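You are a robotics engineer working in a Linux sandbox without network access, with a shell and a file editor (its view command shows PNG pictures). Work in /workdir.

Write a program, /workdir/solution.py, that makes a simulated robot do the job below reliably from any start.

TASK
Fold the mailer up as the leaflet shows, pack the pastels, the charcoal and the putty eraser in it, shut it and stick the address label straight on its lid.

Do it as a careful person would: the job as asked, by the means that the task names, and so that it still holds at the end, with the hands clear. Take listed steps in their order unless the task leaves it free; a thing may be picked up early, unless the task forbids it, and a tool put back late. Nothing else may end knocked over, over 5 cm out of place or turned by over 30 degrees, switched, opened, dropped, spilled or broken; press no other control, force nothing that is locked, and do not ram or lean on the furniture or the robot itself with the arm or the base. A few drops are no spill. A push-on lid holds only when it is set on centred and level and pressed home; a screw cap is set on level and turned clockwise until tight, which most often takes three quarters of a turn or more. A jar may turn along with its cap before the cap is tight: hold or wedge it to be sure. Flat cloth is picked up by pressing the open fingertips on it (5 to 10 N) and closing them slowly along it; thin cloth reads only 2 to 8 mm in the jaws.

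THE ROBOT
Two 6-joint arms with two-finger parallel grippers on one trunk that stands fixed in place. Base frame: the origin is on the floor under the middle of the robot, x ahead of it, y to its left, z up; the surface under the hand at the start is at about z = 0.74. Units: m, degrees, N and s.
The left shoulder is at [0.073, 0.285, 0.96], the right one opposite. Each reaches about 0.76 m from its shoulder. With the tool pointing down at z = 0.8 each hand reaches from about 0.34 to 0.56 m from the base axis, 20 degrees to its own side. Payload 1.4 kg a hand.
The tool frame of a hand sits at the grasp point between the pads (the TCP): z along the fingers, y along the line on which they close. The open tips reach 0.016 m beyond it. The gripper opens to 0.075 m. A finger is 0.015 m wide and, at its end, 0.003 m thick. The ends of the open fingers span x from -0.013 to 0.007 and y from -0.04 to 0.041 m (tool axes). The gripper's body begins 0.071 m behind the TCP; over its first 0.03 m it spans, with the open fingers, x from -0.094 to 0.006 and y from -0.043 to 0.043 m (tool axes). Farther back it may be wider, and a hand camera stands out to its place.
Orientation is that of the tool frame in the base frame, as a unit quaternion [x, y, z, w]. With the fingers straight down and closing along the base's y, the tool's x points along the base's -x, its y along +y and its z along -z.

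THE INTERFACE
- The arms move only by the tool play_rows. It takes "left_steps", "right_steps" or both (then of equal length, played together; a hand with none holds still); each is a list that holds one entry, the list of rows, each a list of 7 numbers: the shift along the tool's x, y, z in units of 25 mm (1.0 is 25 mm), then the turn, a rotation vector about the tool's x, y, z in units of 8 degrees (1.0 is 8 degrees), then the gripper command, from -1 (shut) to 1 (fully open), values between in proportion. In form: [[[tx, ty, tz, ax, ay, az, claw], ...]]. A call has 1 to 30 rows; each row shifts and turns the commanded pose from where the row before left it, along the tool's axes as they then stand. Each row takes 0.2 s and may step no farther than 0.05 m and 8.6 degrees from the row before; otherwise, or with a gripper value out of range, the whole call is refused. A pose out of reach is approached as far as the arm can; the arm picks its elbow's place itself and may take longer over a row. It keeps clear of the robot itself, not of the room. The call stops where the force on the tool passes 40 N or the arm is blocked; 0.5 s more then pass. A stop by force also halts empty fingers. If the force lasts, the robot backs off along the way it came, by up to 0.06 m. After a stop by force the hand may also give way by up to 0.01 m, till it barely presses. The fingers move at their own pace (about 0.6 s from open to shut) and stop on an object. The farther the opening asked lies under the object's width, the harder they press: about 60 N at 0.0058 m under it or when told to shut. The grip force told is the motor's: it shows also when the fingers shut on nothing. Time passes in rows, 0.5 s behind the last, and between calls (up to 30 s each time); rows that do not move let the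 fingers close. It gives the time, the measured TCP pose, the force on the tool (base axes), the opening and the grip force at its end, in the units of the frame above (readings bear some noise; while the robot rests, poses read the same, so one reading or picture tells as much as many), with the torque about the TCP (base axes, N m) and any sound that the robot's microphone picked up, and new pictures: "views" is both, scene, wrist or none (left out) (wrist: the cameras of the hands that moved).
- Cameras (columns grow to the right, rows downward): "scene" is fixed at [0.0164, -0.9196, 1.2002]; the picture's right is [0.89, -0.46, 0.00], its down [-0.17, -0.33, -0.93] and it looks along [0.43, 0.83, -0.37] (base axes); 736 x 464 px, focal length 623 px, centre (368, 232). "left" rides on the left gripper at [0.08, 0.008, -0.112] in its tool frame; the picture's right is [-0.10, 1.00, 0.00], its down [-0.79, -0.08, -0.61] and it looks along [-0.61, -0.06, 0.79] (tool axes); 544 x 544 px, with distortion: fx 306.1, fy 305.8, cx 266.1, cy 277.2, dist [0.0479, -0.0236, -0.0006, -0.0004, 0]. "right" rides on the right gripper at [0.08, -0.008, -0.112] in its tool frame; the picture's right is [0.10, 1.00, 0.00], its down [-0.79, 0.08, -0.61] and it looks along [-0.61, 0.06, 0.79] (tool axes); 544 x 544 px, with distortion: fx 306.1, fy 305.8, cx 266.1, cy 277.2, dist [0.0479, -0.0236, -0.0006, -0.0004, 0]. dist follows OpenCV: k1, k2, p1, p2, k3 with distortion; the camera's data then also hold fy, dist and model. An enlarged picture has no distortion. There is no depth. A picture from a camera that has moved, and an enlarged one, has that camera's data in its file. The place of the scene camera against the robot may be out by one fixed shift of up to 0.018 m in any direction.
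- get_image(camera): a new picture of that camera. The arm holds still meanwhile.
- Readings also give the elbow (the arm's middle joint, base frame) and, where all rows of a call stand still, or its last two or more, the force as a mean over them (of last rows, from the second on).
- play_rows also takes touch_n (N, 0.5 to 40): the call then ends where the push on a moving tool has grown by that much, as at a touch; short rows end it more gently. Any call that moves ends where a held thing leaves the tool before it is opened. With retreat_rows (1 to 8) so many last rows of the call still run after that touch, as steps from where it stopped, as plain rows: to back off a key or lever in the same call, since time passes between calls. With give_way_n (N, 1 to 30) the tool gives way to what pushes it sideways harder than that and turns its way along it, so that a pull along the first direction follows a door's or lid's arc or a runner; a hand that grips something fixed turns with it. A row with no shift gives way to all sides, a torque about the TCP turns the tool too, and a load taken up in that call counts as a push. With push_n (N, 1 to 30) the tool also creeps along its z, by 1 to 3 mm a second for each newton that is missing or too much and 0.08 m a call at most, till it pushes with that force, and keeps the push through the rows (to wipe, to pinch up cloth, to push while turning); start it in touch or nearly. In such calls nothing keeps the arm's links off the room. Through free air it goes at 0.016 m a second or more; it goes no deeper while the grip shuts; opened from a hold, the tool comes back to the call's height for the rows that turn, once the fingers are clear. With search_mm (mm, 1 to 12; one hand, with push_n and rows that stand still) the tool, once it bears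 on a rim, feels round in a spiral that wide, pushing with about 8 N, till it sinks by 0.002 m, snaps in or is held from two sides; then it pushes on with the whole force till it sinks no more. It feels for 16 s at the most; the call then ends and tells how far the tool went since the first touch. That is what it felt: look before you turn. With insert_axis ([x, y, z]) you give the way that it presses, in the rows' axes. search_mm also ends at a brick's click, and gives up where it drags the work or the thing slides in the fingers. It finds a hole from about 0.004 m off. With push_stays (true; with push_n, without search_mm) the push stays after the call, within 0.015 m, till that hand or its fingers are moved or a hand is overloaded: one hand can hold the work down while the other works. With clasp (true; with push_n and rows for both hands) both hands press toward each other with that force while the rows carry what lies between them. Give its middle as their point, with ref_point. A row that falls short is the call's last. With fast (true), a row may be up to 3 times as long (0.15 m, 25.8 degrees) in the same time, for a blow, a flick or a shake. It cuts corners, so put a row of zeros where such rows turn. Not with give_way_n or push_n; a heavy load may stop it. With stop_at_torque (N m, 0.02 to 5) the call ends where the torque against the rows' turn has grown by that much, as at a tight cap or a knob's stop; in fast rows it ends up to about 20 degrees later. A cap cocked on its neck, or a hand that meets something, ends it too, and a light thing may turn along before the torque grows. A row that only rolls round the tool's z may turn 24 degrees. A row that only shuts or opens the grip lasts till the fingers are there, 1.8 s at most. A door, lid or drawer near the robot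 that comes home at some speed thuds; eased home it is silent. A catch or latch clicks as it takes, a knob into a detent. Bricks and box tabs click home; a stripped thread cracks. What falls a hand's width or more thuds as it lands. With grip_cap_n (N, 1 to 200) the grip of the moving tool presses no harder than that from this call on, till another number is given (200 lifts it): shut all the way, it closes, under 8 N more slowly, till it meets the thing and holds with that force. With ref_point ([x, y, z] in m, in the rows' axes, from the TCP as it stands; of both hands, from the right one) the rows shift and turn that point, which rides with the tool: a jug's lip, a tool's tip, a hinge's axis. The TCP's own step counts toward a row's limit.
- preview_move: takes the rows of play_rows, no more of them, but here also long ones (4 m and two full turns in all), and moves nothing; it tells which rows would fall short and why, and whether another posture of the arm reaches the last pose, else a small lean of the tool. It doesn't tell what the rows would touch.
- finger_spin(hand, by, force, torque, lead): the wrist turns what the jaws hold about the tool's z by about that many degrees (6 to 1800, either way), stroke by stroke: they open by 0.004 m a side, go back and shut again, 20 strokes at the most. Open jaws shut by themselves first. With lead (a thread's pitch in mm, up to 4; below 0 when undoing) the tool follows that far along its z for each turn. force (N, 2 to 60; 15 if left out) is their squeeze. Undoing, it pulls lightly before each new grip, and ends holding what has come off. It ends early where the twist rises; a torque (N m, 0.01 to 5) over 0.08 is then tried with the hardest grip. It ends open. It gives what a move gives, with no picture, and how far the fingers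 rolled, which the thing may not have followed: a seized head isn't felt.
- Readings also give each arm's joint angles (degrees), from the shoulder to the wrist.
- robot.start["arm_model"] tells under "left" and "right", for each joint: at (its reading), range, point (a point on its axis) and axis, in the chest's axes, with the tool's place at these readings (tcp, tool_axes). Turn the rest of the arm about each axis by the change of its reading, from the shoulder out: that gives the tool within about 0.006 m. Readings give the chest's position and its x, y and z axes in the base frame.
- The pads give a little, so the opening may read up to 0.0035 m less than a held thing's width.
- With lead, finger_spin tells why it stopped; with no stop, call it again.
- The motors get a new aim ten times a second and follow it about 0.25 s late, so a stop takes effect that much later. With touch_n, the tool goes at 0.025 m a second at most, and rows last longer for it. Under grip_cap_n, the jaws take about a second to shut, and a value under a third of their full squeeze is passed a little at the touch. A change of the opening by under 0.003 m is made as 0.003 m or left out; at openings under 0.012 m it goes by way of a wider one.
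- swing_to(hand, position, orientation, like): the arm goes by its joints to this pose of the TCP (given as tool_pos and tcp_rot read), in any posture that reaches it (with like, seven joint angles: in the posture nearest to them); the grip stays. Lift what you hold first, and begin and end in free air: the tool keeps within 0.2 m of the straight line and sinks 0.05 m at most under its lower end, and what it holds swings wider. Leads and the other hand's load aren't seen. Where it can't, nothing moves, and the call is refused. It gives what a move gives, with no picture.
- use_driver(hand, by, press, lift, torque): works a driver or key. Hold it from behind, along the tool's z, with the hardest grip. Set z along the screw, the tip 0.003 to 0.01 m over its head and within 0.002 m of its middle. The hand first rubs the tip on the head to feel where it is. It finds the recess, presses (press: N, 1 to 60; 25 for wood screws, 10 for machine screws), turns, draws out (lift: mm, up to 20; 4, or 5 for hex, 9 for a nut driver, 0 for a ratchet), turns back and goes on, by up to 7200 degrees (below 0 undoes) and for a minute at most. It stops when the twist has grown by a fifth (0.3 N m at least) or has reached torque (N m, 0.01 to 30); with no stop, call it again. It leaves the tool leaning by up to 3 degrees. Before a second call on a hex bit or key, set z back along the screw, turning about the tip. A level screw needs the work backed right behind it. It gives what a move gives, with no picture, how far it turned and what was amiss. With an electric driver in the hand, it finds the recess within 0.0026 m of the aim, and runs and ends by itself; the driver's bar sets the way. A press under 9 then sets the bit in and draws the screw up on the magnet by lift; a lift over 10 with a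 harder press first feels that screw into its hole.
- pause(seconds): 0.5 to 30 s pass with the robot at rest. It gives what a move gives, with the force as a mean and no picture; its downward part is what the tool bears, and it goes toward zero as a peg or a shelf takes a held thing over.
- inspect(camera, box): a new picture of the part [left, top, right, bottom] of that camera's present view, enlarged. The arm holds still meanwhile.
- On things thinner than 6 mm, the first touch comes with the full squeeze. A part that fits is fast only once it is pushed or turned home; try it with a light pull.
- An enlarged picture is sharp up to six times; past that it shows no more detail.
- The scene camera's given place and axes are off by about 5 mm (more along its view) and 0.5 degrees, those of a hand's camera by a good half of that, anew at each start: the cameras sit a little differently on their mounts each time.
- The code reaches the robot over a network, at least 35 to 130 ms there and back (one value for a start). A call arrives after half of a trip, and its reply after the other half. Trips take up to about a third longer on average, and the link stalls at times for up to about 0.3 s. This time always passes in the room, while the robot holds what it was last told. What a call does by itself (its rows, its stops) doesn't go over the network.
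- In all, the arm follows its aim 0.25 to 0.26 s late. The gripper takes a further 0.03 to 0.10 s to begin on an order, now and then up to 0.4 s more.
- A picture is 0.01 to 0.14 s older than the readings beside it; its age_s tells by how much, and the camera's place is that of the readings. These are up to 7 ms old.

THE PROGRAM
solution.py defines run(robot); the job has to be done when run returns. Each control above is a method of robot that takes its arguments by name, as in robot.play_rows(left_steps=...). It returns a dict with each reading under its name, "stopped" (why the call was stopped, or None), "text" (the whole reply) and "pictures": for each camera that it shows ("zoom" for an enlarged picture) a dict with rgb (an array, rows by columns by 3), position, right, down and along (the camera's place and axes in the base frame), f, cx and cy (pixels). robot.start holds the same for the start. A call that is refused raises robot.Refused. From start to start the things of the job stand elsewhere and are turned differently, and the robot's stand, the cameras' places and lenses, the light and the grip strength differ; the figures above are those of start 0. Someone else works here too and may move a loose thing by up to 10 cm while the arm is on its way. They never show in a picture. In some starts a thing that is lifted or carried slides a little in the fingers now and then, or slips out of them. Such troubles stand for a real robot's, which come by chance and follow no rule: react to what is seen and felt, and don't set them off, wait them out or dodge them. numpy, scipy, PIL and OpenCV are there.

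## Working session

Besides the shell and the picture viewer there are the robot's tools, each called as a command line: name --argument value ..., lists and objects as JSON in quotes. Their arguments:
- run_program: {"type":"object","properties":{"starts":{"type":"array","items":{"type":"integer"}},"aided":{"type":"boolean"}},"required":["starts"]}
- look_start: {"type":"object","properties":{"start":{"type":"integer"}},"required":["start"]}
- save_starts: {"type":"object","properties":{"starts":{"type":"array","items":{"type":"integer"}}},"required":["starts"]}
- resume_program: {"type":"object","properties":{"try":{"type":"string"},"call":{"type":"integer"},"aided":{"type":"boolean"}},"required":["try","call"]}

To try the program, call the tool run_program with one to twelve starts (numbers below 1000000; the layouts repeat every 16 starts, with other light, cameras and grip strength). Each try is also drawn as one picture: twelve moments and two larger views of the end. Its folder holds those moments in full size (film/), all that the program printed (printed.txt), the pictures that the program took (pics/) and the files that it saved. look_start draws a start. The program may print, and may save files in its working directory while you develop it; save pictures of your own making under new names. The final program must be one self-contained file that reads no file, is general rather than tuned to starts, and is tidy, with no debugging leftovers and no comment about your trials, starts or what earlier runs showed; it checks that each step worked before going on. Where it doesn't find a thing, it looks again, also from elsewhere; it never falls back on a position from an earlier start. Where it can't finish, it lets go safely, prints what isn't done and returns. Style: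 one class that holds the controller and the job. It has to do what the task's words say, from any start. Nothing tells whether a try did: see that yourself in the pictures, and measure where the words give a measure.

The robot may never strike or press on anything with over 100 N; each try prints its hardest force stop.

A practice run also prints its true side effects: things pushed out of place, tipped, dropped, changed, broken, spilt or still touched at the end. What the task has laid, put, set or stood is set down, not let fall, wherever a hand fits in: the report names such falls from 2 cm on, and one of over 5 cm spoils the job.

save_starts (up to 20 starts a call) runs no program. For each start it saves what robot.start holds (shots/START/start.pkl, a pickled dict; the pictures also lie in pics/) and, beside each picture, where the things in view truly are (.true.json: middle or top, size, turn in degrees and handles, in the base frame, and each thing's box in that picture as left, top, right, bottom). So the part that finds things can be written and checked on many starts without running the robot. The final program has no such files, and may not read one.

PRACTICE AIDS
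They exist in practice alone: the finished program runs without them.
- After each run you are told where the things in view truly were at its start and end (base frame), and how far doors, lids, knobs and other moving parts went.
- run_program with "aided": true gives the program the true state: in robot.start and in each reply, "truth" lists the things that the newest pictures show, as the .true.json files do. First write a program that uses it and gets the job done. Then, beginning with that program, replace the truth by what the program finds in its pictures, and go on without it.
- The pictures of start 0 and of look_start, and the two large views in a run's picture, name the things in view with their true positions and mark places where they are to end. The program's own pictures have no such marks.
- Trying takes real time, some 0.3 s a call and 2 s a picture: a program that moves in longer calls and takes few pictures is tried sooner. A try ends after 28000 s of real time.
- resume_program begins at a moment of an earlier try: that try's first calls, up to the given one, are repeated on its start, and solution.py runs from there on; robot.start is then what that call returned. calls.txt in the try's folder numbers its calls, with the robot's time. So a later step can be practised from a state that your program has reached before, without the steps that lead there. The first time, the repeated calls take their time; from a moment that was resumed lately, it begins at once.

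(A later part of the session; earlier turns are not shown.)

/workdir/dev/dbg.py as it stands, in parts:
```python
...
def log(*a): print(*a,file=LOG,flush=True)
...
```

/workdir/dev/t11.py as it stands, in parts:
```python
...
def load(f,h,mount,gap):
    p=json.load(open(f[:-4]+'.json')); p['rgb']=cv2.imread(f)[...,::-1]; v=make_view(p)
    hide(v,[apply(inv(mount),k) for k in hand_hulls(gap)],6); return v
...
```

```bash
cd /workdir && for r in 117_start149 117_start152 113_start136; do echo $r; awk '/===== 7/{f=1} /===== 8/{f=0} f' runs/$r/log.txt | grep -v " down \| lifted \| held \| pinned \| bent " | cut -c1-150 | awk '/TROUBLE/{n++} n<1 || /TROUBLE/ || (n>=1 && /forked|squeezed|slid|pressed|click/)' | tail -n +4; done
```

```text
117_start149
255 SEE r 0.71/247 mv -1.2,-8.2,-0.0 err 4,-6,-1 lid=-21(-24) bearR=-10
257 behind r p 136.8,88.9,38.1 d -3,-0,1 F 1,-4,2 g0 M(0.342,0.075,0.742,-91.0,t1) bearR=-12 front=87
258 miss -5 r p 66.5,34.5,44.7 d -1,3,0 F 3,-1,1 g0 M(0.342,0.075,0.743,-91.0,t2) bearR=135 front=88
261 let go r p 134.5,17.1,90.7 d 2,-6,-5 F -2,2,-1 g0 bearR=80
264 SEE r 0.75/269 mv -3.2,7.0,1.2 err 1,1,-0 bearR=81
266 behind r p 123.1,20.5,40.0 d -2,4,-0 F 1,-2,2 g0 M(0.343,0.074,0.743,-91.0,t2) 
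267 miss -6 r p 62.9,39.6,46.6 d -0,2,-2 F 3,-3,2 g0 bearR=158
270 let go r p 132.2,16.3,89.9 d 3,-6,-4 F -2,2,-2 g0 bearR=95
273 SEE r 0.78/247 mv 0.6,-5.8,-0.1 err 2,-5,-1 bearR=95
276 clamped l p -46.5,-64.9,45.3 d -14,-10,-8 F 0,-1,22 g2 M(0.363,0.071,0.745,-89.0,t3) front=90
280 SEE r 0.82/116 mv -1.0,-8.4,-0.2 err 4,-2,-1 front=86(90) fearR=70(81)
284 touch r p 246.7,-7.8,-0.4 d -2,2,-3 F 0,-0,3 g74 M(0.364,0.071,0.743,-89.0,t1) front=88
289 pried r p 175.0,-11.4,-3.1 d -26,-11,-22 F -1,4,23 g66 fearR=83 innerR=40
294 SEE r 0.91/169 mv 0.2,3.7,0.5 err 5,1,-1 innerR=19
298 behind r p 213.4,-4.7,7.5 d -2,-2,-2 F 2,-2,2 g72 fearR=82 innerR=20
300 raised r p 191.5,-10.7,89.6 d -4,2,0 F -0,0,1 g49 M(0.364,0.07,0.742,-89.0,t0) innerR=22 outerR=34 topR=1
302 inserted r p 152.8,-24.6,41.9 d -1,3,-3 F 1,-1,2 g36 
304 pinched r p 155.9,-25.6,36.1 d -4,6,-0 F 7,-5,6 g2 M(0.365,0.071,0.741,-89.0,t0) innerR=4 outerR=30 topR=24
305 creased r p 141.0,-20.1,144.9 d -1,-2,0 F -3,3,-1 g48 M(0.364,0.071,0.744,-89.0,t2) fearR=84 front=89 innerR=16 topR=44
307 forked r p 82.6,-7.0,20.9 d 0,-1,-4 F 4,-3,3 g31 M(0.365,0.071,0.742,-89.0,t0) bearR=93 fearR=91 front=87 innerR=58 outerR=90 topR=99
308 squeezed r p 88.4,-8.6,20.1 d 7,0,-5 F 1,1,9 g18 M(0.365,0.071,0.741,-89.0,t0) bearR=92 innerR=93 topR=76
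310 slid r p 90.9,-10.1,13.8 d 16,-15,-14 F 1,-2,23 g18 bearR=90 fearR=90 outerR=89 topR=77
311 slid r p 92.4,-12.6,8.5 d 21,-21,-15 F 0,0,24 g18 innerR=96 topR=76
319 pressed r p 96.8,-7.8,67.8 d -6,-14,-16 F 0,1,23 g0 M(0.363,0.071,0.741,-89.0,t0) back=89 fearR=86 front=89 innerR=64 lid=-24 outerR=50 topR=54
323 pressed r p 96.2,-8.2,68.8 d -5,-14,-17 F -1,-1,24 g0 M(0.363,0.071,0.741,-90.0,t0) innerR=65 outerR=47
326 SEE r 0.77/260 mv -0.8,-2.4,-1.0 err 4,1,-1 bearR=95(89) outerR=47 topR=16(52) innerR=92(56)
326 TROUBLE the right side's tabs haven't clicked home ['side:1552', 'require:707']
344 forked r p 84.1,-8.7,19.7 d -1,1,-3 F 4,-2,3 g32 M(0.366,0.068,0.742,-89.0,t0) bearR=90 fearR=89 front=87 innerR=79 outerR=89 topR=80
345 squeezed r p 95.4,-8.3,18.7 d 0,0,-4 F -2,3,6 g9 M(0.366,0.069,0.742,-89.0,t0) bearR=90 innerR=111 outerR=90 topR=69
347 slid r p 97.8,-13.1,13.2 d 9,-12,-14 F 1,-2,28 g9 M(0.366,0.069,0.741,-89.0,t0) innerR=110 topR=70
348 slid r p 99.7,-14.5,10.1 d 14,-19,-17 F 0,-1,31 g9 innerR=108 topR=72
   # 356 play_rows  heard: click, click
356 pressed r p 96.4,-7.7,67.9 d -5,-15,-17 F 0,-0,25 g0 M(0.367,0.069,0.742,-89.0,t0) front=89 innerR=90 topR=90
117_start152
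228 SEE r 0.72/260 mv 2.9,-10.3,0.5 err 2,5,-0 front=86(90) bearR=-6
230 behind r p 139.2,79.5,39.6 d -4,5,-0 F 4,-4,1 g0 M(0.357,0.12,0.742,-91.0,t0) bearR=-20 front=87
231 miss -7 r p 64.0,35.2,50.7 d 1,1,-5 F 4,-3,1 g0 M(0.357,0.12,0.742,-92.0,t0) back=88 bearR=-7
234 let go r p 134.0,16.6,89.3 d 3,-5,-3 F -3,2,-1 g0 M(0.358,0.119,0.742,-92.0,t1) 
237 SEE r 0.88/242 mv -0.9,8.2,0.1 err 1,13,-0 bearR=-7
239 behind r p 132.1,87.2,44.6 d -1,3,-5 F 0,-3,1 g0 
240 miss -5 r p 64.5,33.0,46.0 d 0,4,-1 F 4,-3,2 g0 M(0.358,0.119,0.743,-92.0,t2) bearR=146 front=88
243 let go r p 132.8,16.6,91.9 d 4,-6,-6 F -2,1,-1 g0 M(0.358,0.118,0.743,-92.0,t2) bearR=88
246 SEE r 0.73/256 mv 2.5,-7.1,1.0 err 3,6,0 bearR=88
250 SEE r 0.97/118 mv -3.3,5.1,-0.8 err 0,11,-0 fearR=77(83)
254 touch r p 246.3,-8.0,0.4 d -1,3,-3 F -0,-0,2 g74 
259 pried r p 173.6,-10.2,-2.0 d -31,-6,-28 F 5,1,24 g65 innerR=40
264 SEE r 0.91/175 mv 2.9,2.2,-0.0 err 3,13,-0 innerR=20
268 behind r p 214.7,-7.4,5.7 d -1,3,-2 F 2,-3,1 g72 M(0.359,0.118,0.742,-92.0,t0) innerR=20
270 raised r p 191.0,-13.7,87.1 d -3,5,3 F -1,3,-2 g49 M(0.359,0.117,0.742,-92.0,t1) front=87 innerR=22 outerR=34 topR=1
272 inserted r p 152.9,-25.7,41.1 d -1,4,-2 F 2,-2,2 g36 
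274 pinched r p 153.8,-25.0,38.2 d -2,6,-1 F 3,0,4 g2 M(0.359,0.118,0.742,-93.0,t0) innerR=3 outerR=32 topR=21
275 creased r p 141.4,-24.2,145.2 d -2,2,-0 F -4,3,2 g50 M(0.359,0.118,0.744,-93.0,t3) front=89 innerR=16 topR=41
277 forked r p 81.6,-6.5,22.1 d 1,-1,-5 F -1,1,3 g32 M(0.359,0.117,0.742,-93.0,t0) bearR=90 fearR=90 front=86 innerR=57 outerR=90 topR=99
278 squeezed r p 87.1,-8.1,21.4 d 8,0,-6 F 1,2,7 g19 M(0.359,0.117,0.741,-93.0,t0) innerR=89 topR=79
280 slid r p 90.7,-9.2,14.7 d 13,-12,-16 F 2,-1,25 g19 outerR=89
281 slid r p 92.3,-11.0,9.2 d 16,-17,-17 F 0,-0,26 g20 innerR=91
289 pressed r p 96.2,-5.3,68.8 d -11,-12,-20 F 2,-2,23 g0 M(0.357,0.118,0.741,-92.0,t0) bearR=88 fearR=86 front=88 innerR=61 lid=-21 outerR=49 topR=57
293 pressed r p 96.1,-5.8,68.7 d -11,-11,-20 F 1,-1,24 g0 innerR=62 outerR=48
296 SEE r 0.74/262 mv -2.2,-5.6,-0.2 err 1,10,-1 outerR=48 topR=15(53) innerR=93(52)
296 TROUBLE the right side's tabs haven't clicked home ['side:1552', 'require:707']
313 TROUBLE stopped in row 24 (right hand): the force on the tool passed its limit at 46 N (the readings are from after the stop); the commanded pose 
334 forked r p 84.9,-7.1,19.9 d -2,-2,-3 F 2,-2,2 g33 M(0.361,0.118,0.742,-91.0,t0) bearR=89 fearR=89 front=86 innerR=77 outerR=89 topR=81
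335 squeezed r p 95.5,-8.2,17.6 d 0,-1,-3 F -2,1,7 g9 M(0.361,0.119,0.741,-90.0,t0) innerR=108 outerR=90 topR=72
   # 337 play_rows  heard: click, click
337 slid r p 96.7,-8.3,11.4 d 7,-14,-14 F 2,-3,21 g9 innerR=100 topR=81
346 pressed r p 95.4,-4.6,68.2 d -10,-13,-20 F 2,0,25 g0 M(0.358,0.119,0.742,-90.0,t0) front=89 innerR=90 topR=90
113_start136
242 SEE r 0.71/263 mv 0.9,-9.5,0.4 err 2,7,-1 bearR=-7
244 behind r p 144.1,86.0,36.6 d -7,-0,3 F 8,1,3 g0 M(0.355,0.126,0.742,-91.0,t0) bearR=-11 front=87
245 miss -7 r p 66.4,37.4,49.7 d 1,-0,-4 F 4,-2,2 g0 M(0.355,0.128,0.742,-90.0,t0) back=89 bearR=-0
248 let go r p 133.6,15.7,88.7 d 3,-5,-3 F -4,3,-2 g0 
251 SEE r 0.87/237 mv -1.1,7.0,0.7 err 2,13,-0 bearR=0
253 behind r p 135.4,81.1,41.7 d -1,2,-2 F 1,-5,3 g0 M(0.355,0.126,0.742,-91.0,t0) 
254 miss -5 r p 66.6,34.7,47.7 d -2,3,-2 F 4,-3,2 g0 M(0.355,0.126,0.743,-91.0,t1) bearR=149 front=88
257 let go r p 137.8,12.6,85.9 d -1,-2,-0 F -4,3,-2 g0 bearR=89
260 SEE r 0.78/256 mv 0.4,-7.5,0.1 err 2,6,-0 bearR=89
263 clamped l p -46.7,-63.9,44.7 d -9,-8,-5 F 4,0,14 g3 M(0.353,0.117,0.744,-90.0,t2) front=89 lid=-22
267 SEE r 0.92/125 mv 2.3,-7.2,0.2 err 1,10,0 front=86(89) fearR=73(83)
272 touch r p 248.1,-8.3,0.4 d -4,1,-3 F 1,-1,3 g73 M(0.353,0.117,0.744,-90.0,t3) 
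277 pried r p 173.7,-11.2,-2.5 d -29,-5,-27 F -0,3,25 g65 innerR=39
282 SEE r 0.92/173 mv 2.1,3.1,0.1 err 3,13,0 innerR=19
286 behind r p 214.4,-6.4,6.7 d -5,0,-2 F 2,-3,1 g72 innerR=19
288 raised r p 192.1,-10.6,88.1 d -4,3,2 F -2,3,-2 g50 M(0.353,0.118,0.742,-89.0,t1) innerR=21 outerR=33 topR=1
290 inserted r p 154.5,-23.9,40.7 d -3,2,-2 F 1,0,4 g36 
292 pinched r p 154.5,-22.9,37.8 d -4,3,-0 F 6,-3,5 g2 M(0.354,0.119,0.742,-90.0,t0) innerR=4 outerR=31 topR=22
293 creased r p 143.0,-19.7,145.7 d -3,-2,-1 F -3,2,1 g50 M(0.354,0.119,0.744,-90.0,t2) front=89 innerR=16 topR=42
295 forked r p 81.3,-3.1,22.6 d 2,-5,-6 F 4,-2,4 g32 M(0.354,0.119,0.742,-90.0,t0) bearR=90 fearR=90 front=86 innerR=56 outerR=90 topR=99
296 squeezed r p 86.7,-4.1,21.8 d 8,-4,-7 F 4,-2,7 g21 M(0.354,0.119,0.741,-90.0,t0) innerR=77 outerR=89 topR=89
298 slid r p 89.5,-7.0,16.9 d 14,-15,-19 F 1,-2,26 g21 innerR=78 topR=88
299 slid r p 91.5,-9.3,11.1 d 17,-19,-19 F 2,-2,28 g22 
307 pressed r p 97.6,-4.0,68.0 d -12,-14,-19 F -0,0,24 g0 M(0.351,0.121,0.741,-90.0,t0) bearR=89 fearR=86 front=89 innerR=53 outerR=47 topR=66
311 pressed r p 95.9,-4.3,68.5 d -11,-14,-20 F 0,-2,24 g0 outerR=45
314 SEE r 0.74/263 mv -3.6,-4.3,-0.4 err 2,11,-0 outerR=47 topR=15(53) innerR=86(45)
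314 TROUBLE the right side's tabs haven't clicked home ['side:1552', 'require:707']
330 forked r p 83.0,-4.7,21.9 d -0,-3,-5 F 2,-1,4 g30 M(0.354,0.122,0.742,-90.0,t0) fearR=89 front=86 innerR=69 outerR=89 topR=90
331 squeezed r p 93.4,-4.6,20.6 d 2,-4,-6 F -1,0,7 g8 M(0.354,0.123,0.742,-90.0,t0) innerR=110 outerR=90 topR=70
   # 333 play_rows  heard: click, click
333 slid r p 94.5,-5.7,14.4 d 10,-16,-17 F 2,-1,23 g9 M(0.354,0.123,0.741,-90.0,t0) innerR=100 topR=81
341 pressed r p 97.5,-4.0,67.7 d -12,-14,-19 F -0,0,25 g0 M(0.351,0.125,0.741,-89.0,t0) bearR=90 front=89 innerR=94 topR=86
```

```bash
cd /workdir && cat > dev/sq.py <<'E'
import sys,glob,re,pickle
__name__='x'; exec(open('/workdir/dev/t3.py').read())
rows=[]
for r in sys.argv[1:]:
  for d in sorted(glob.glob(f'/workdir/runs/{r}_*')):
    try: L=open(d+'/log.txt').read().split('===== 8')[0].split('\n')
    except: continue
    a={}; f=None
    for i,l in enumerate(L):
        w=l.split()
        if len(w)<3 or w[1]=='SEE': continue
        if w[0]=='=====': st=w[1]
        for k,v in re.findall(r'(\w+)=(-?\d+)',l): a[k]=int(v)
        if w[1]=='forked': H=w[2].upper(); f=(a['top'+H],a['inner'+H])
        if w[1]=='squeezed' and f:
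            rp=pickle.load(open(f'{d}/ck_c{w[0]}.pkl','rb'))[1]['reply']; h={'l':'left','r':'right'}[w[2]]
            nx=next((k for k in range(1,8) if i+k<len(L) and 'click' in L[i+k]),0)
            rows.append((round(rp[h+'_finger_force']),float(w[4].split(',')[2]),w[9],f,a['top'+H],nx,st+w[2],d[14:]))
import collections
G=collections.defaultdict(list)
for r in rows: G[r[0]//4*4].append(r)
for k in sorted(G): print(k,' '.join(f"{r[1]:.0f}{r[2]}c{r[5]}"+('' if r[3][0]>95 else '*') for r in sorted(G[k],key=lambda r:r[1])))
E
python3 dev/sq.py 105 110 113 117
```

```text
28 19g9c3*
36 18g9c3
40 16g9c1 18g9c3
44 19g19c6 20g18c6
48 16g9c1 16g8c1 16g8c1 17g8c1 19g8c1 19g8c1 21g19c6
52 15g8c1 15g8c1 16g8c1 16g8c1 16g8c1 16g8c1 16g8c1* 16g9c1 17g9c1 17g8c1 17g8c1 17g9c1 17g9c1 17g8c1 17g8c1 17g8c1 17g8c1 17g8c1 17g9c1 17g8c1* 18g8c1 18g8c1 18g8c1 18g8c1 18g9c1 19g8c1 19g9c1 19g8c1 19g8c1 19g8c1 19g8c1 20g8c1 22g21c6
56 15g8c1* 15g8c1 15g9c1 15g9c1 15g8c1 15g8c1 16g8c1 16g8c1 16g8c1 16g8c1 16g8c1 16g8c1 17g8c1 17g9c2* 17g8c1 17g8c1* 17g9c1* 17g9c0* 17g8c1 17g9c1 17g8c1 17g8c1 17g9c1 18g8c1 18g9c1 18g8c1 18g8c1* 18g8c1 18g9c1* 18g8c1 18g8c1 18g9c1 18g8c1 18g8c2* 18g8c1 18g8c1 18g8c1 19g8c1 19g8c1 19g8c1 19g9c1 19g8c1 21g8c1* 21g8c1
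60 16g8c1 17g8c1 18g8c1 18g8c1
```

```bash
cd /workdir && ls dev bak && cat dev/fold.py
```

```text
bak:
dev_062
dev_065
dev_066
dev_073
dev_078
dev_085
dev_093
dev_095
dev_100
dev_104
dev_113
final_104.py

dev:
art.py
body.pkl
bodym.pkl
cal1.pkl
cal1.py
cal2.py
cal3.py
cal4.py
caldes.py
ctl.py
dbg.py
dry.py
e.py
e_label.py
ed.py
ends.py
f1.py
fin.py
final.py
fold.py
geo.py
geo1.py
geo2.npy
geo2.py
hv.py
items.py
lay.py
lib0.py
lid.py
lid_old.py
mont.py
o1.py
o2.py
p5.py
pic.py
poses.npy
prints.py
prys.py
r10.py
r11.py
r12.py
r13.py
r14.py
r15.py
r2.py
r3.py
r4.py
r5.py
r6.py
r7.py
r8.py
r9.py
roll.npy
roll1.py
seestat.py
sides.py
sim.py
sq.py
t1.py
t10.py
t11.py
t12.py
t13.py
t14.py
t2.py
t3.py
t4.py
t5.py
t6.py
t7.py
t8.py
t9.py
track.py
tuck.py
vis0.py
vm.py
vs.py
vt.py
w1.py
wings.py

    # ------------------------------------------------------------ ways to handle card

    def crease(self, name, **angles):
        """A crease's frame (mm) in the mailer's: x along it, y toward its flap when flat, z to the inner side."""
        panel = PANELS[name]
        frame = panel_poses({**self.angles, **angles})[panel.parent] @ pose(
            panel.pivot, np.column_stack([panel.axis, np.cross(UP, panel.axis), UP]))
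        return pose(frame[:3, 3] / MM, frame[:3, :3])

    def hover(self, h, point, R, height=110, **options):
        self.glide({h: self.at((point[0], point[1], height), R)}, **options)

    def hold(self, h, point, R, force=22, height=110):
        """Pins the mailer to the table with the shut fingertips."""
        self.hover(h, point, R, height, jaws=0)
        self.move({h: self.at((*point, 10), R)}, rest=1)
        self.move({h: [self.at((*point, 2), R), self.pressing(h, (*point, 3), R, (0, 0, -force))]}, speed=0.04)
        self.pin = np.array([*point, 3.0])
        self.note(h, 'hold')

    def lift_off(self, *hands, height=110):
        """Takes the load off the hands, then lifts them straight up."""
        rests = {h: self.hand(h) for h in hands}
        self.move({h: [shifted(T, (0, 0, 5 * MM)), shifted(T, (0, 0, TABLE + height * MM - apply(T, POINT)[2]))]
                   for h, T in rests.items()})

    def toward_pin(self, point, force, most=0.6):
        """The force, with its level part turned toward the finger that holds the mailer so that this won't spin."""
        level, way = force * (1, 1, 0), unit((self.pin - point) * (1, 1, 0))
        side = np.cross(UP, level)
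        return force + side * np.clip(way @ side / max(way @ level, 1e-6), -most, most)

    def drag(self, goal, across, level):
        """Slides the mailer to `goal` under a fingertip of each hand, `across` from its middle and at that `level` (mm)."""
        ahead = {h: 350 + level - apply(self.mailer, (s * across * MM, 0, 0))[0] / MM for h, s in SIDE.items()}
        spots = {h: np.array([s * across, np.clip(ahead[h], -40, max(40, ahead[h] - level - 55)), level]) for h, s in SIDE.items()}
        R = {h: ry(SIDE[h] * 10) @ rx(5) @ down(-90) for h in HANDS}
        self.glide({h: self.at(spots[h] + (0, 0, 100 - level / 2), R[h]) for h in HANDS}, jaws=0, rest=2)
        self.locate("right")
        self.move({h: self.at(spots[h] + (0, 0, 7), R[h]) for h in HANDS}, rest=1)
        self.move({h: [self.pressing(h, spots[h], R[h], -force * UP) for force in (4, 14)] for h in HANDS}, speed=0.04)
        start, paths, touch = self.mailer, {h: [] for h in HANDS}, {h: self.tip(h) * MM for h in HANDS}
        for u in np.linspace(0, 1, 6):
            self.mailer = blend(start, goal, u)
            for h in HANDS:
                way = (apply(goal, touch[h]) - apply(start, touch[h])) @ self.mailer[:3, :3]
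                pull = 7 * way / max(np.linalg.norm(way), 10 * MM)
                paths[h].append(self.pressing(h, touch[h] / MM, R[h], pull - 15 * UP))
        self.mailer = start
        self.move(paths, speed=0.08, rest=1)
        self.mailer = goal
        for _ in range(5):
            miss = {h: (apply(goal, touch[h]) - apply(self.hand(h), POINT)) * (1, 1, 0) for h in HANDS}
            if max(map(np.linalg.norm, miss.values())) < 3 * MM:
                break
            self.move({h: shifted(self.goal[h], miss[h]) for h in HANDS}, speed=0.05)
        self.lift_off(*HANDS, height=110 + level / 2)

    def at_home(self, within):
        miss = inv(self.home) @ self.mailer
        return np.linalg.norm(miss[:2, 3]) < within * MM and abs(yaw_of(miss)) < within / 2.8

    def slide_home(self, across, level, within):
        for _ in range(4):
            if self.at_home(within):
                return
            self.drag(self.home, across, level)
            self.park("left")
            self.side_view("right")
        require(self.at_home(1.5 * within), "the mailer won't slide to its working place")

    def pry(self, h, name, along, edge, upright, rise, slack=2.5, press=28):
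        """Lifts a flat flap with one hand: a fingertip pins the card at the crease, the other squeezes the flap's
        cut edge, and the hand rolls about the first."""
        C, gap = self.crease(name), min(edge + 6, 74)
        axis, out = C[:3, 0], C[:3, 1]
        side = np.sign(upright[:, 1] @ out)
        corner = -0.007 * np.sign(upright[2, 0]) * (abs(upright[2, 0]) > 0.1)
        outer, R = np.array([corner, side * gap / 2 * MM, TIP]), turn(axis, -2.4) @ upright
        middle, foot, doubt = outer * (1, 0, 1), apply(C, (along, edge + slack, -1.5)), {}

        def rolled(angle):
            return self.pressing(h, pin, turn(axis, angle) @ R, -press * UP, inner, crease_moment(name, angle) * axis)

        self.glide({h: self.at(foot + 100 * UP, rx(15) @ R, outer)}, jaws=gap)
        for bias in (1.2, 1.2, 1.5, 0.9, 1.2, 1.5):
            self.move({h: self.at(foot + 30 * UP, R, outer)}, jaws=gap, rest=2)
            self.locate(h, **doubt)
            if self.angles[name] > 9:
                return
            over, doubt = self.at(foot + 7 * UP, R, outer), {name: (0, 30)}
            self.move({h: over}, speed=0.08, rest=1)
            self.settle(h, over, local=outer)
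            spot = apply(inv(self.mailer) @ self.goal[h], middle) / MM * (1, 1, 0) - 1.5 * UP
            self.move({h: self.at(spot, R, middle)}, speed=0.03)
            self.note(h, 'touch', outer)
            spot = spot + max(self.force(h)[2] - 15, 0) / 4 * UP
            self.move({h: [self.pressing(h, spot, R, (3 - press) * UP, middle, moment * axis) for moment in (0.3, bias)]},
                      speed=0.03, rest=1)
            self.note(h, 'down', outer)
            self.move({h: shifted(self.goal[h], np.clip(self.force(h)[2] - press, -6, 4) / 2 * MM * UP)})
            self.jaws(h, gap - 20, grip_cap_n=9, rest=6)
            inner = np.array([corner, -side * self.gap(h) / 2, TIP])
            pin, spare = self.tip(h, inner) * (1, 1, 0) + 3 * UP, self.gap(h) / MM - edge
            self.note(h, 'pinned', inner)
            if spare > -5:
                flex = self.goal[h][:3, 3] - rolled(0)[:3, 3]
                for angles, squeeze in (((2, 4, 8), 9), (np.linspace(8, rise, 13), 13)):
                    self.turning({h: [shifted(rolled(angle), flex * (1 - angle / rise)) for angle in angles]},
                                 [{name: angle} for angle in angles], speed=0.06, rest=1, grip_cap_n=squeeze)
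                    self.note(h, 'pried' if squeeze > 9 else 'lifted', inner)
                if self.gap(h) > (edge - 9) * MM:
                    self.dwell(h, 'held', 8)
                    self.angles[name] = 15
                    return
            self.angles[name] = 0
            self.withdraw(h, opening=gap, by=25)
            foot = foot + out * (2.5 if edge + spare < gap - 16 else min(spare + 1.5, 0))
        raise Unfinished(f"the {name} flap can't be lifted")

    def hook(self, h, name, along, edge, upright, end, depth=12):
        """Hooks the shut fingers behind the edge of a flap that stands a little up, and pulls it up to `end`."""
        C, begin = self.crease(name), self.angles[name]
        axis, out = C[:3, 0], C[:3, 1]

        def behind(angle, off=0.0):
            roll = turn(axis, np.interp(angle, (10, 40, 100), (0, 3, 55)))
            point = apply(C @ pose(R=rx(angle)), (along, edge, -1.5)) + roll @ ((3.5 + off) * out - depth * UP)
            return point + UP * max(0, 3 - point[2]), roll @ upright

        point, R = behind(begin, 2)
        self.hover(h, point, R, height=60 + 2.5 * point[2], jaws=0)
        self.move({h: self.at(point + 35 * UP, R)}, rest=2)
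        self.locate(h, **{name: (0, begin + 25)})
        begin = self.angles[name]
        point, R = behind(begin, 2)
        self.move({h: self.at(point + 20 * UP, R)}, rest=1)
        self.settle(h, self.at(point + 20 * UP, R))
        self.move({h: self.at(point, R)}, speed=0.05, rest=1)
        self.note(h, 'behind')
        angles, path = np.linspace(begin, end, 11), []
        for angle in angles:
            point, R = behind(angle)
            pull = max(crease_moment(name, angle, begin) / (edge * MM), 2)
            force = C[:3, :3] @ rx(angle) @ (0, -pull * np.interp(angle, (70, 100), (1, 2)), pull)
            path.append(self.pressing(h, point, R, self.toward_pin(point, force, np.interp(angle, (70, 100), (0.6, 0)))))
        self.turning({h: path}, [{name: angle} for angle in angles], speed=0.06)
        for _ in range(3):
            miss = (self.tip(h) - point) @ out + 4
            self.note(h, 'hooked %.0f' % miss)
            if miss < 3:
                break
            self.move({h: shifted(self.goal[h], self.mailer[:3, :3] @ out * -min(1.5 * miss, 12) * MM)}, speed=0.05, rest=1)
        lag = np.linalg.norm(apply(self.goal[h], POINT) - apply(self.hand(h), POINT))
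        require(lag > 12 * MM, f"the fingers have slipped off the {name} wall")

    def turning(self, paths, states, **options):
        """Moves the hands while the creases pass through these states."""
        self.move(paths, **options)
        self.angles.update(states[-1])

    def withdraw(self, h, opening, by):
        """Unloads a hand, opens it and draws it back along its fingers."""
        T = self.hand(h)
        self.move({h: [T @ pose((0, 0, -2 * MM))] * 4}, jaws=[self.opening[h]] * 3 + [opening], speed=0.1, rest=2)
        self.move({h: T @ pose((0, 0, -by * MM))}, grip_cap_n=200)

    def fold(self, h, name, along, edge, upright, end, leans=(0, 20)):
        """Gets under a flap that stands a little up and carries it round to the angle `end`."""
        C = self.crease(name)
        out = C[:3, 1]
        self.hover(h, apply(C, (along, edge + 10, 0)), turn(C[:3, 0], -leans[0]) @ upright, jaws=0, rest=2)
        self.locate(h, **{name: (0, 100)})
        begin = self.angles[name]
        depth = min(14.0, edge * np.sin(np.radians(begin)) - 6.5)
        path, angles = [], np.linspace(begin, end, int((end - begin) / 9) + 2)
        for angle in angles:
            flap = C @ pose(R=rx(angle))
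            R = turn(C[:3, 0], -np.interp(angle, (begin, 70), leans)) @ upright
            slant = np.radians(max(80 - angle, 0))
            point = apply(flap, (along, edge - depth * np.cos(slant), -3.5 - depth * np.sin(slant)))
            force = flap[:3, :3] @ (0, -2, crease_moment(name, angle, begin) / ((edge - depth / 2) * MM))
            path.append(self.pressing(h, point, R, self.toward_pin(point, force)))
            if angle == begin:
                self.move({h: self.at(point + 13 * out + 20 * UP, R)})
                self.move({h: self.at(point + 11 * out, R)}, speed=0.05)
        self.turning({h: path}, [{name: angle} for angle in angles], speed=0.08)
        self.dwell(h, 'folded')
        back = [apply(C @ pose(R=rx(angle)), (along, reach, -3.5)) for angle, reach in
                ((end - 20, edge - depth + 3), (end - 45, edge), (end - 65, edge + 25))]
        self.turning({h: [self.at(point, R) for point in back]},
                     [{name: angle} for angle in (end - 20, end - 45, 0.6 * end)], speed=0.1)
        self.note(h, 'let go')

    def dwell(self, h, tag, seconds=20):
        self.take(self.robot.pause(seconds=seconds))
        self.note(h, tag)

    def held(self, grip, **angles):
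        """The hand's pose in the mailer's frame (mm) when it has `grip` and the creases stand at `angles`."""
        T = panel_poses({**self.angles, **angles})[grip.panel] @ grip.pose
        return T[:3, 3] / MM, T[:3, :3]

    def pinch(self, h, grip, opening=45, **angles):
        """Comes down along a flap and takes it by its faces, which sets its crease to `angles`."""
        now, (point, R) = self.held(grip)[0], self.held(grip, **angles)
        self.glide({h: self.at(now - 100 * R[:, 2], R)}, jaws=opening, grip_cap_n=200)
        self.move({h: self.at(now, R)}, rest=1)
        self.holding[h] = grip.panel
        self.turning({h: [self.at(point, R)]}, [angles], jaws=0, speed=0.04, rest=3)
        self.note(h, 'pinched')
        require(MM < self.gap(h) < 9 * MM, f"the fingers have missed the {grip.panel} panel")

    def against(self, name, angle, spot, R, off=0.0):
        """Where the shut fingertips are when they lie against a flap's outer face at `spot` of the flat blank."""
        P = panel_poses({**self.angles, name: angle})[name]
        ribs = RIBS @ R.T @ P[:3, :3] + np.array([*spot, 0]) * MM
        over = inside(PANELS[name].shape, ribs[:, :2])
        return apply(P, (spot[0] * MM, spot[1] * MM, -ribs[over, 2].max() - off * MM)) / MM, P[:3, 2]

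    def push_round(self, h, name, spot, turned, end, way_in):
        """Pushes a flap that stands in the air round its crease and holds it there till the fold has set."""
        rest = self.angles[name]
        radius = np.linalg.norm(np.cross(np.array([*spot, 1.5]) * MM - PANELS[name].pivot, PANELS[name].axis))
        start = self.against(name, rest, spot, turned(rest), off=15)[0]
        self.glide({h: self.at(start + way_in, turned(rest))}, jaws=0)
        self.move({h: self.at(start, turned(rest))}, rest=1)
        self.note(h, 'behind')
        angles, path = np.linspace(rest, end, int((end - rest) / 10) + 2), []
        for angle in angles:
            point, normal = self.against(name, angle, spot, turned(angle))
            path.append(self.pressing(h, point, turned(angle), normal * crease_moment(name, min(angle - rest, 50)) / radius))
        self.turning({h: path}, [{name: angle} for angle in angles], speed=0.08)
        for _ in range(3):
            miss = (point - self.tip(h)) @ normal
            self.note(h, 'miss %.0f' % miss)
            if miss < 2:
                break
            self.move({h: shifted(self.goal[h], self.mailer[:3, :3] @ normal * min(1.5 * miss, 12) * MM)}, speed=0.05)
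        self.dwell(h, 'bent')
        angles = np.linspace(end, 0.6 * end - 15, 6)[1:]
        self.turning({h: [self.at(self.against(name, angle, spot, turned(angle))[0], turned(angle)) for angle in angles]},
                     [{name: max(angle, 0.6 * end)} for angle in angles])
        self.move({h: shifted(self.goal[h] @ pose((0, 0, -35 * MM)), 25 * MM * UP)})
        self.note(h, 'let go')

    def clamp(self, h, lean=25, front=89):
        """Holds the mailer by its front wall, slides it to its working place and presses it to the table."""
        s, upright = SIDE[h], 89 if self.locked else 92
        if self.holding.get(h) != "front":
            self.release(*HANDS)
            self.clamping = grip_on("front", (s * 45, -105), (-s * np.tan(np.radians(lean)), 1), (s, 0))
            self.pinch(h, self.clamping, front=upright)
        elif self.at_home(10) and h not in self.adrift:
            return
        self.carrier, grip = None, self.clamping
        self.mailer = self.home
        self.move({h: self.at(*self.held(grip, front=upright))}, speed=0.06, rest=1)
        self.settle(h, self.goal[h], within=3 * MM)
        self.turning({h: [self.pressing(h, *self.held(grip, front=front), -18 * UP)]}, [{"front": front}], speed=0.04)
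        self.attach(h)
        self.pin = self.held(grip)[0]
        self.note(h, 'clamped')

    def release(self, *hands):
        """Has these hands let go of the front wall or the lid and stand back."""
        for h in hands:
            panel = self.holding.pop(h, None)
            if self.carrier and self.carrier[0] == h:
                self.carrier = None
            if panel == "lid":
                T, way = self.hand(h), (self.mailer[:3, 0] * SIDE[h] * 95 + 35 * UP) * MM
                upright = pose(T[:3, 3], self.at(*self.held(LID_GRIP[h], back=88, lid=-8))[:3, :3])
                self.move({h: T}, jaws=75, rest=3)
                self.move({h: shifted(upright, way)})
            elif panel:
                self.withdraw(h, opening=35, by=60 if panel == "front" else 75)
            self.park(h)

    def leave(self, h, height=150):
        self.lift_off(h, height=height)
        self.park(h)

    # ------------------------------------------------------------ the steps

    def square_up(self):
        """Lays the blank square between the label feeder and the goods; one whose lid would catch on the leaflet is
        turned short of it first."""
        if self.label is None:
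            self.find_label()
        if apply(self.mailer, WING_CORNER)[1] < self.label[1, 3] - 0.497:
            self.work_at(min(0.37, self.label[0, 3] - 0.02))
            self.slide_home(130, 3, within=10)
        self.work_at(0.37)
        self.slide_home(130, 3, within=7)

    def work_at(self, x, aside=0.0, yaw=-90):
        y = self.label[1, 3] - 0.35
        self.home = flat_pose(min(x, self.label[0, 3] + 0.08), np.clip(y + aside, min(y, -0.09), max(y, 0.13)), yaw)

    def front_wall(self, h):
        g, s = OTHER[h], SIDE[h]
        if self.angles["front"] < 9:
            if not self.at_home(10):
                self.square_up()
            self.park(g)
            self.pry(h, "front", -s * 40, 70.3, ry(s * 25) @ down(90 - 90 * s), 39, slack=0.5)
            self.withdraw(h, opening=75, by=25)
            self.glide({h: self.at((s * 60, -90, 130), down(90 - 90 * s))}, rest=2)
            self.locate(h, front=(0, 40))
            self.park(h)
            require(self.angles["front"] > 8, "the front wall has fallen flat again")
        self.hold(g, (-s * 42, 24), rx(5) @ ry(-s * 38) @ down(90 + 90 * s), height=110)
        self.fold(h, "front", -s * 32, 70.3, ry(s * 30) @ down(90 - 90 * s), 156)
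        self.leave(h, 130)
        self.lift_off(g, height=130)
        self.angles.update(fearL=-26, fearR=-26)
        self.side_view(g, front=(0, 125))
        require(self.angles["front"] > 72, "the front wall doesn't stand")

    def fold_ear(self, h, name, spot, turned, way_in, look):
        """Bends an ear so far that it springs back to nearly square."""
        look(h, **{name: (-50, 110 if self.angles[name] > 20 else 25)})
        for end in (142, 149):
            if self.angles[name] < 81.5:
                self.push_round(h, name, spot, turned, end if self.angles[name] > 66 else 142, way_in)
                self.lift_off(h, height=120)
                look(h, **{name: (-50, 120)})
        require(self.angles[name] > 72, "an ear isn't folded in")

    def front_ear(self, h):
        s = SIDE[h]

        def turned(angle):
            swing, out, forward = (np.interp(angle, (-30, 10, 40, 120), k)
                                   for k in ((64, 42, 35, 35), (28, 32, 35, 35), (3, 10, 8, 0)))
            return rx(forward) @ ry(s * out) @ down(-90 + s * swing)

        self.work_at(0.405)
        self.clamp(OTHER[h], front=87)
        self.fold_ear(h, "fear" + h[0].upper(), (s * 135, -85), turned, (s * 40, 0, 60), self.side_view)

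    def back_wall(self, h):
        """One hand pulls the wall upright by its ear; the other then takes the lid by a wing and bends the wall over."""
        g, s = OTHER[h], SIDE[h]
        self.work_at(0.37)
        if self.angles["back"] < 66:
            if g not in self.holding:
                self.level_floor(g)
            self.clamp(g, front=92)
            self.park(h)
            if self.angles["back"] < 9:
                self.pry(h, "back", s * 108, 67.6, down(90 - 90 * s), 38)
                self.withdraw(h, opening=75, by=32)
            self.hook(h, "back", s * 116, 67, ry(s * 25) @ down(90 - 90 * s), 104)
            self.angles["back"] = 98
            taken = any(self.tried(self.catch_lid, g) for _ in range(2))
            eased = {h: self.hand(h) @ pose((0, 0, -3 * MM))}
            self.move({**eased, g: self.propping(g, 98, 0, 50, 12)} if taken else eased, speed=0.05)
            self.move({h: self.goal[h] @ pose((0, 0, -40 * MM))})
            self.leave(h, 170)
            require(taken, "the lid can't be caught")
        else:
            self.take_lid(g)
        self.note(g, 'has it')
        states = np.linspace((98, 0), (140, -34), 6)[1:]
        self.turning({g: [self.propping(g, a, b, 0.55 * a, 14) for a, b in states]},
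                     [{"back": a, "lid": b} for a, b in states], speed=0.06)
        self.dwell(g, 'bent')
        states = np.linspace((140, -34), (92, -24), 6)[1:]
        self.turning({g: [self.propping(g, a, b, 82, 12) for a, b in states]},
                     [{"back": a, "lid": b} for a, b in states], speed=0.06, rest=2)
        self.note(g, 'propped')
        self.attach(g)

    def level_floor(self, h):
        """Presses the floor to the table, as a blank with a bent back crease may rock over onto its lid."""
        self.hold(h, (0, 5), rx(5) @ down(-90), force=5, height=125)
        self.lift_off(h, height=150)
        self.side_view(h, back=(0, 70))

    def catch_lid(self, h):
        self.release(h)
        self.tried(self.side_view, h, back=(60, 115), lid=(-15, 15))
        self.pinch(h, LID_GRIP[h], 75)

    def take_lid(self, h):
        if self.holding.get(h) != "lid":
            self.release(*HANDS)
            self.pinch(h, LID_GRIP[h], 75, back=88, lid=-8)
        elif h not in self.adrift:
            return
        self.carrier = None
        self.turning({h: [self.propping(h, 92, -24, 82, 12)]}, [{"back": 92, "lid": -24}], speed=0.05)
        self.attach(h)

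    def propping(self, h, back, lid, rest, weight):
        """The pose in which a hand that pinches the lid holds the back wall at an angle and presses it to the table."""
        point, R = self.held(LID_GRIP[h], back=back, lid=lid)
        wall, hinge = crease_moment("back", back, rest), crease_moment("lid", lid)
        arm = rx(back) @ (0, 0.0711, 0)
        force = np.array([0, (-weight * arm[1] - wall + hinge) / arm[2], -weight])
        moment = np.array([hinge, 0, 0]) - np.cross(point * MM - arm - (point[0] * MM, 0.059, 0), force)
        return self.pressing(h, point, R, force, moment=moment)

    def prop(self, h):
        """Holds the mailer by its lid, with the back wall upright, and slides it to its working place."""
        self.take_lid(h)
        self.side_view(OTHER[h], back=(50, 115), lid=(-40, 30))
        if not self.at_home(8):
            self.carrier = None
            self.move({h: self.propping(h, 90, -24, 86, 2)}, speed=0.05, rest=1)
            self.mailer = self.home
            self.move({h: self.propping(h, 90, -24, 86, 2)}, speed=0.04, rest=1)
            self.settle(h, self.at(*self.held(LID_GRIP[h], back=90, lid=-24)), within=4 * MM, tries=2)
            self.note(h, 'slid home')
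            self.turning({h: [self.propping(h, 92, -24, 82, 12)]}, [{"back": 92, "lid": -24}], speed=0.05, rest=1)
            self.attach(h)
            self.note(h, 'rehomed')

    def true_up(self, h, **doubt):
        """Looks at the back wall, which the other hand holds, and has that hand set it upright."""
        g = OTHER[h]
        for _ in range(4):
            self.side_view(h, back=(50, 115), lid=(-40, 30), **doubt)
            miss = self.angles["back"] - (88.5 if self.angles["bear" + h[0].upper()] > 66 else 87)
            if abs(miss) < 2.5:
                break
            self.carrier = None
            self.move({g: shifted(self.goal[g], self.mailer[:3, 1] * np.clip(miss, -12, 12) * MM)}, speed=0.04)
            self.attach(g)

    def back_ear(self, h, look):
        s = SIDE[h]

        def turned(angle):
            swing, out, forward = (np.interp(angle, (-15, 25, 70, 120), k)
                                   for k in ((-20, -5, 30, 55), (52, 56, 45, 45), (-8, 18, 32, 24)))
            return rx(forward) @ ry(s * out) @ down(-90 + s * swing)

        self.fold_ear(h, "bear" + h[0].upper(), (s * 134, 97), turned, (s * 42, -5, 32), look)

    def beside(self, h, x, z, lean, push=0, lift=0, deep=False):
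        """A pose over a side; in a `deep` one the whole inner wall fits between the fingers."""
        s, (y, R) = SIDE[h], (-22, rx(-10) @ OVER_SIDE) if deep else (-8, OVER_SIDE)
        return self.pressing(h, (s * x, y, z), ry(s * lean) @ R, np.array([s * push, 0, lift]))

    def trace(self, h, way, deep=False, **options):
        names = [part + h[0].upper() for part in ("outer", "top", "inner")]
        self.turning({h: [self.beside(h, *row[:3], *row[4:6], deep) for row in way]},
                     [dict(zip(names, row[6:])) for row in way], jaws=[row[3] for row in way], **options)

    def raise_side(self, h):
        """Pries the side's end up, gets a finger behind it and swings the whole side up."""
        name = "inner" + h[0].upper()
        if self.angles[name] < 9:
            self.pry(h, name, 8 * SIDE[h], 68, OVER_SIDE, 42, slack=3.5)
            self.withdraw(h, opening=75, by=12)
        self.glide({h: self.beside(h, 225, 100, 0)}, jaws=72, grip_cap_n=200, rest=2)
        self.locate(h, **{name: (0, 40)})
        require(self.angles[name] > 8, "the inner wall has fallen flat again")
        start = self.beside(h, *RAISING[0, :3])
        self.move({h: shifted(start, 30 * MM * UP)})
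        self.move({h: start}, speed=0.06, rest=1)
        self.settle(h, start, within=1.5 * MM, tries=2)
        self.note(h, 'behind')
        self.trace(h, RAISING[1:], speed=0.06)
        self.note(h, 'raised')

    def crease_side(self, h):
        """Pinches the side down to the crease at its top and bends it there, so that it will fold at both creases."""
        self.glide({h: self.beside(h, *RAISING[-1, :3], deep=True)})
        self.trace(h, CREASING[:1], deep=True, speed=0.08, rest=1)
        self.note(h, 'inserted')
        self.settle(h, self.goal[h], within=2 * MM, tries=1)
        self.jaws(h, 0, rest=4)
        self.note(h, 'pinched')
        require(MM < self.gap(h) < 9 * MM, f"the fingers have missed the {h} side")
        self.trace(h, CREASING[1:], deep=True, speed=0.06)
        self.note(h, 'creased')

    def roll_side(self, h):
        """One finger rolls the inner wall over the ears while the other backs the outer wall; both then squeeze it home."""
        self.glide({h: self.beside(h, *ROLLING[0, :3])}, jaws=60, grip_cap_n=200)
        self.trace(h, ROLLING[1:], speed=0.045, rest=3)
        self.note(h, 'forked')
        self.trace(h, [(95, 15, 0, 0, 0, 0, 90, 80, 100)], rest=5)
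        self.note(h, 'squeezed')
        self.jaws(h, 0, grip_cap_n=14, rest=2)
        for forces in (10, 18), (22, 27):
            self.trace(h, [(95, 12, 0, 0, 0, -force, 90, 85, 95) for force in forces], speed=0.03, rest=1)
            self.note(h, 'slid')
            if self.clicks:
                break
        self.withdraw(h, opening=30, by=90)

    def side_wall(self, h):
        outer, top, inner = (self.angles[part + h[0].upper()] for part in ("outer", "top", "inner"))
        self.park(h)
        if outer < 15:
            self.raise_side(h)
            self.crease_side(h)
        elif top + inner < 45:
            self.glide({h: self.beside(h, 215, 135, 33)}, jaws=60, grip_cap_n=200)
            self.crease_side(h)
        self.roll_side(h)

    def press_side(self, h):
        s, names = SIDE[h], [part + h[0].upper() for part in ("outer", "top", "inner")]
        R = rx(8) @ down(90 - 90 * s)
        self.glide({h: self.at((s * 95, 0, 100), R)}, jaws=0)
        self.move({h: self.at((s * 95, 0, 81), R)}, rest=1)
        self.turning({h: [self.pressing(h, (s * 94, 0, 74), R, -force * UP) for force in (5, 28)]},
                     [dict(zip(names, (90, 88, 92)))] * 2, speed=0.03, rest=1)
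        self.note(h, 'pressed')
        self.lift_off(h, height=130)

    def side(self, h):
        """Folds a back ear in and rolls that side over its ears, while the other hand holds the mailer."""
        g, tag = OTHER[h], h[0].upper()
        if self.locked:
            self.work_at(min(0.37, self.label[0, 3] + 0.04), SIDE[h] * 0.04, -94 if h == "right" else -90)
            self.clamp(g, front=86)
        else:
            self.prop(g)
        look = self.side_view if self.locked else self.true_up
        if self.angles["bear" + tag] < 66:
            self.back_ear(h, look)
        else:
            look(h)
        if self.locked:
            self.work_at(0.37, SIDE[h] * 0.04)
            self.clamp(g, front=86)
        else:
            self.move({g: shifted(self.goal[g], -4 * MM * UP)})
        self.clicks = 0
        self.side_wall(h)
        if self.locked:
            self.release(g)
        for _ in range(2):
            self.press_side(h)
            if self.clicks:
                break
        else:
            self.angles.update({"top" + tag: 35, "inner" + tag: 70})
            self.side_view(h, **{"outer" + tag: (0, 95)})
            require(self.angles["outer" + tag] > 80, f"the {h} side's tabs haven't clicked home")
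        self.lock(front=89.4, back=89.5, **{part + tag: angle for part, angle in SIDE_HOME.items()})
        self.park(h)
        self.release(g)
        self.side_view(h, lid=(-40, 30))

    def lock(self, **angles):
        self.angles.update(angles)
        self.locked.update(angles)
```

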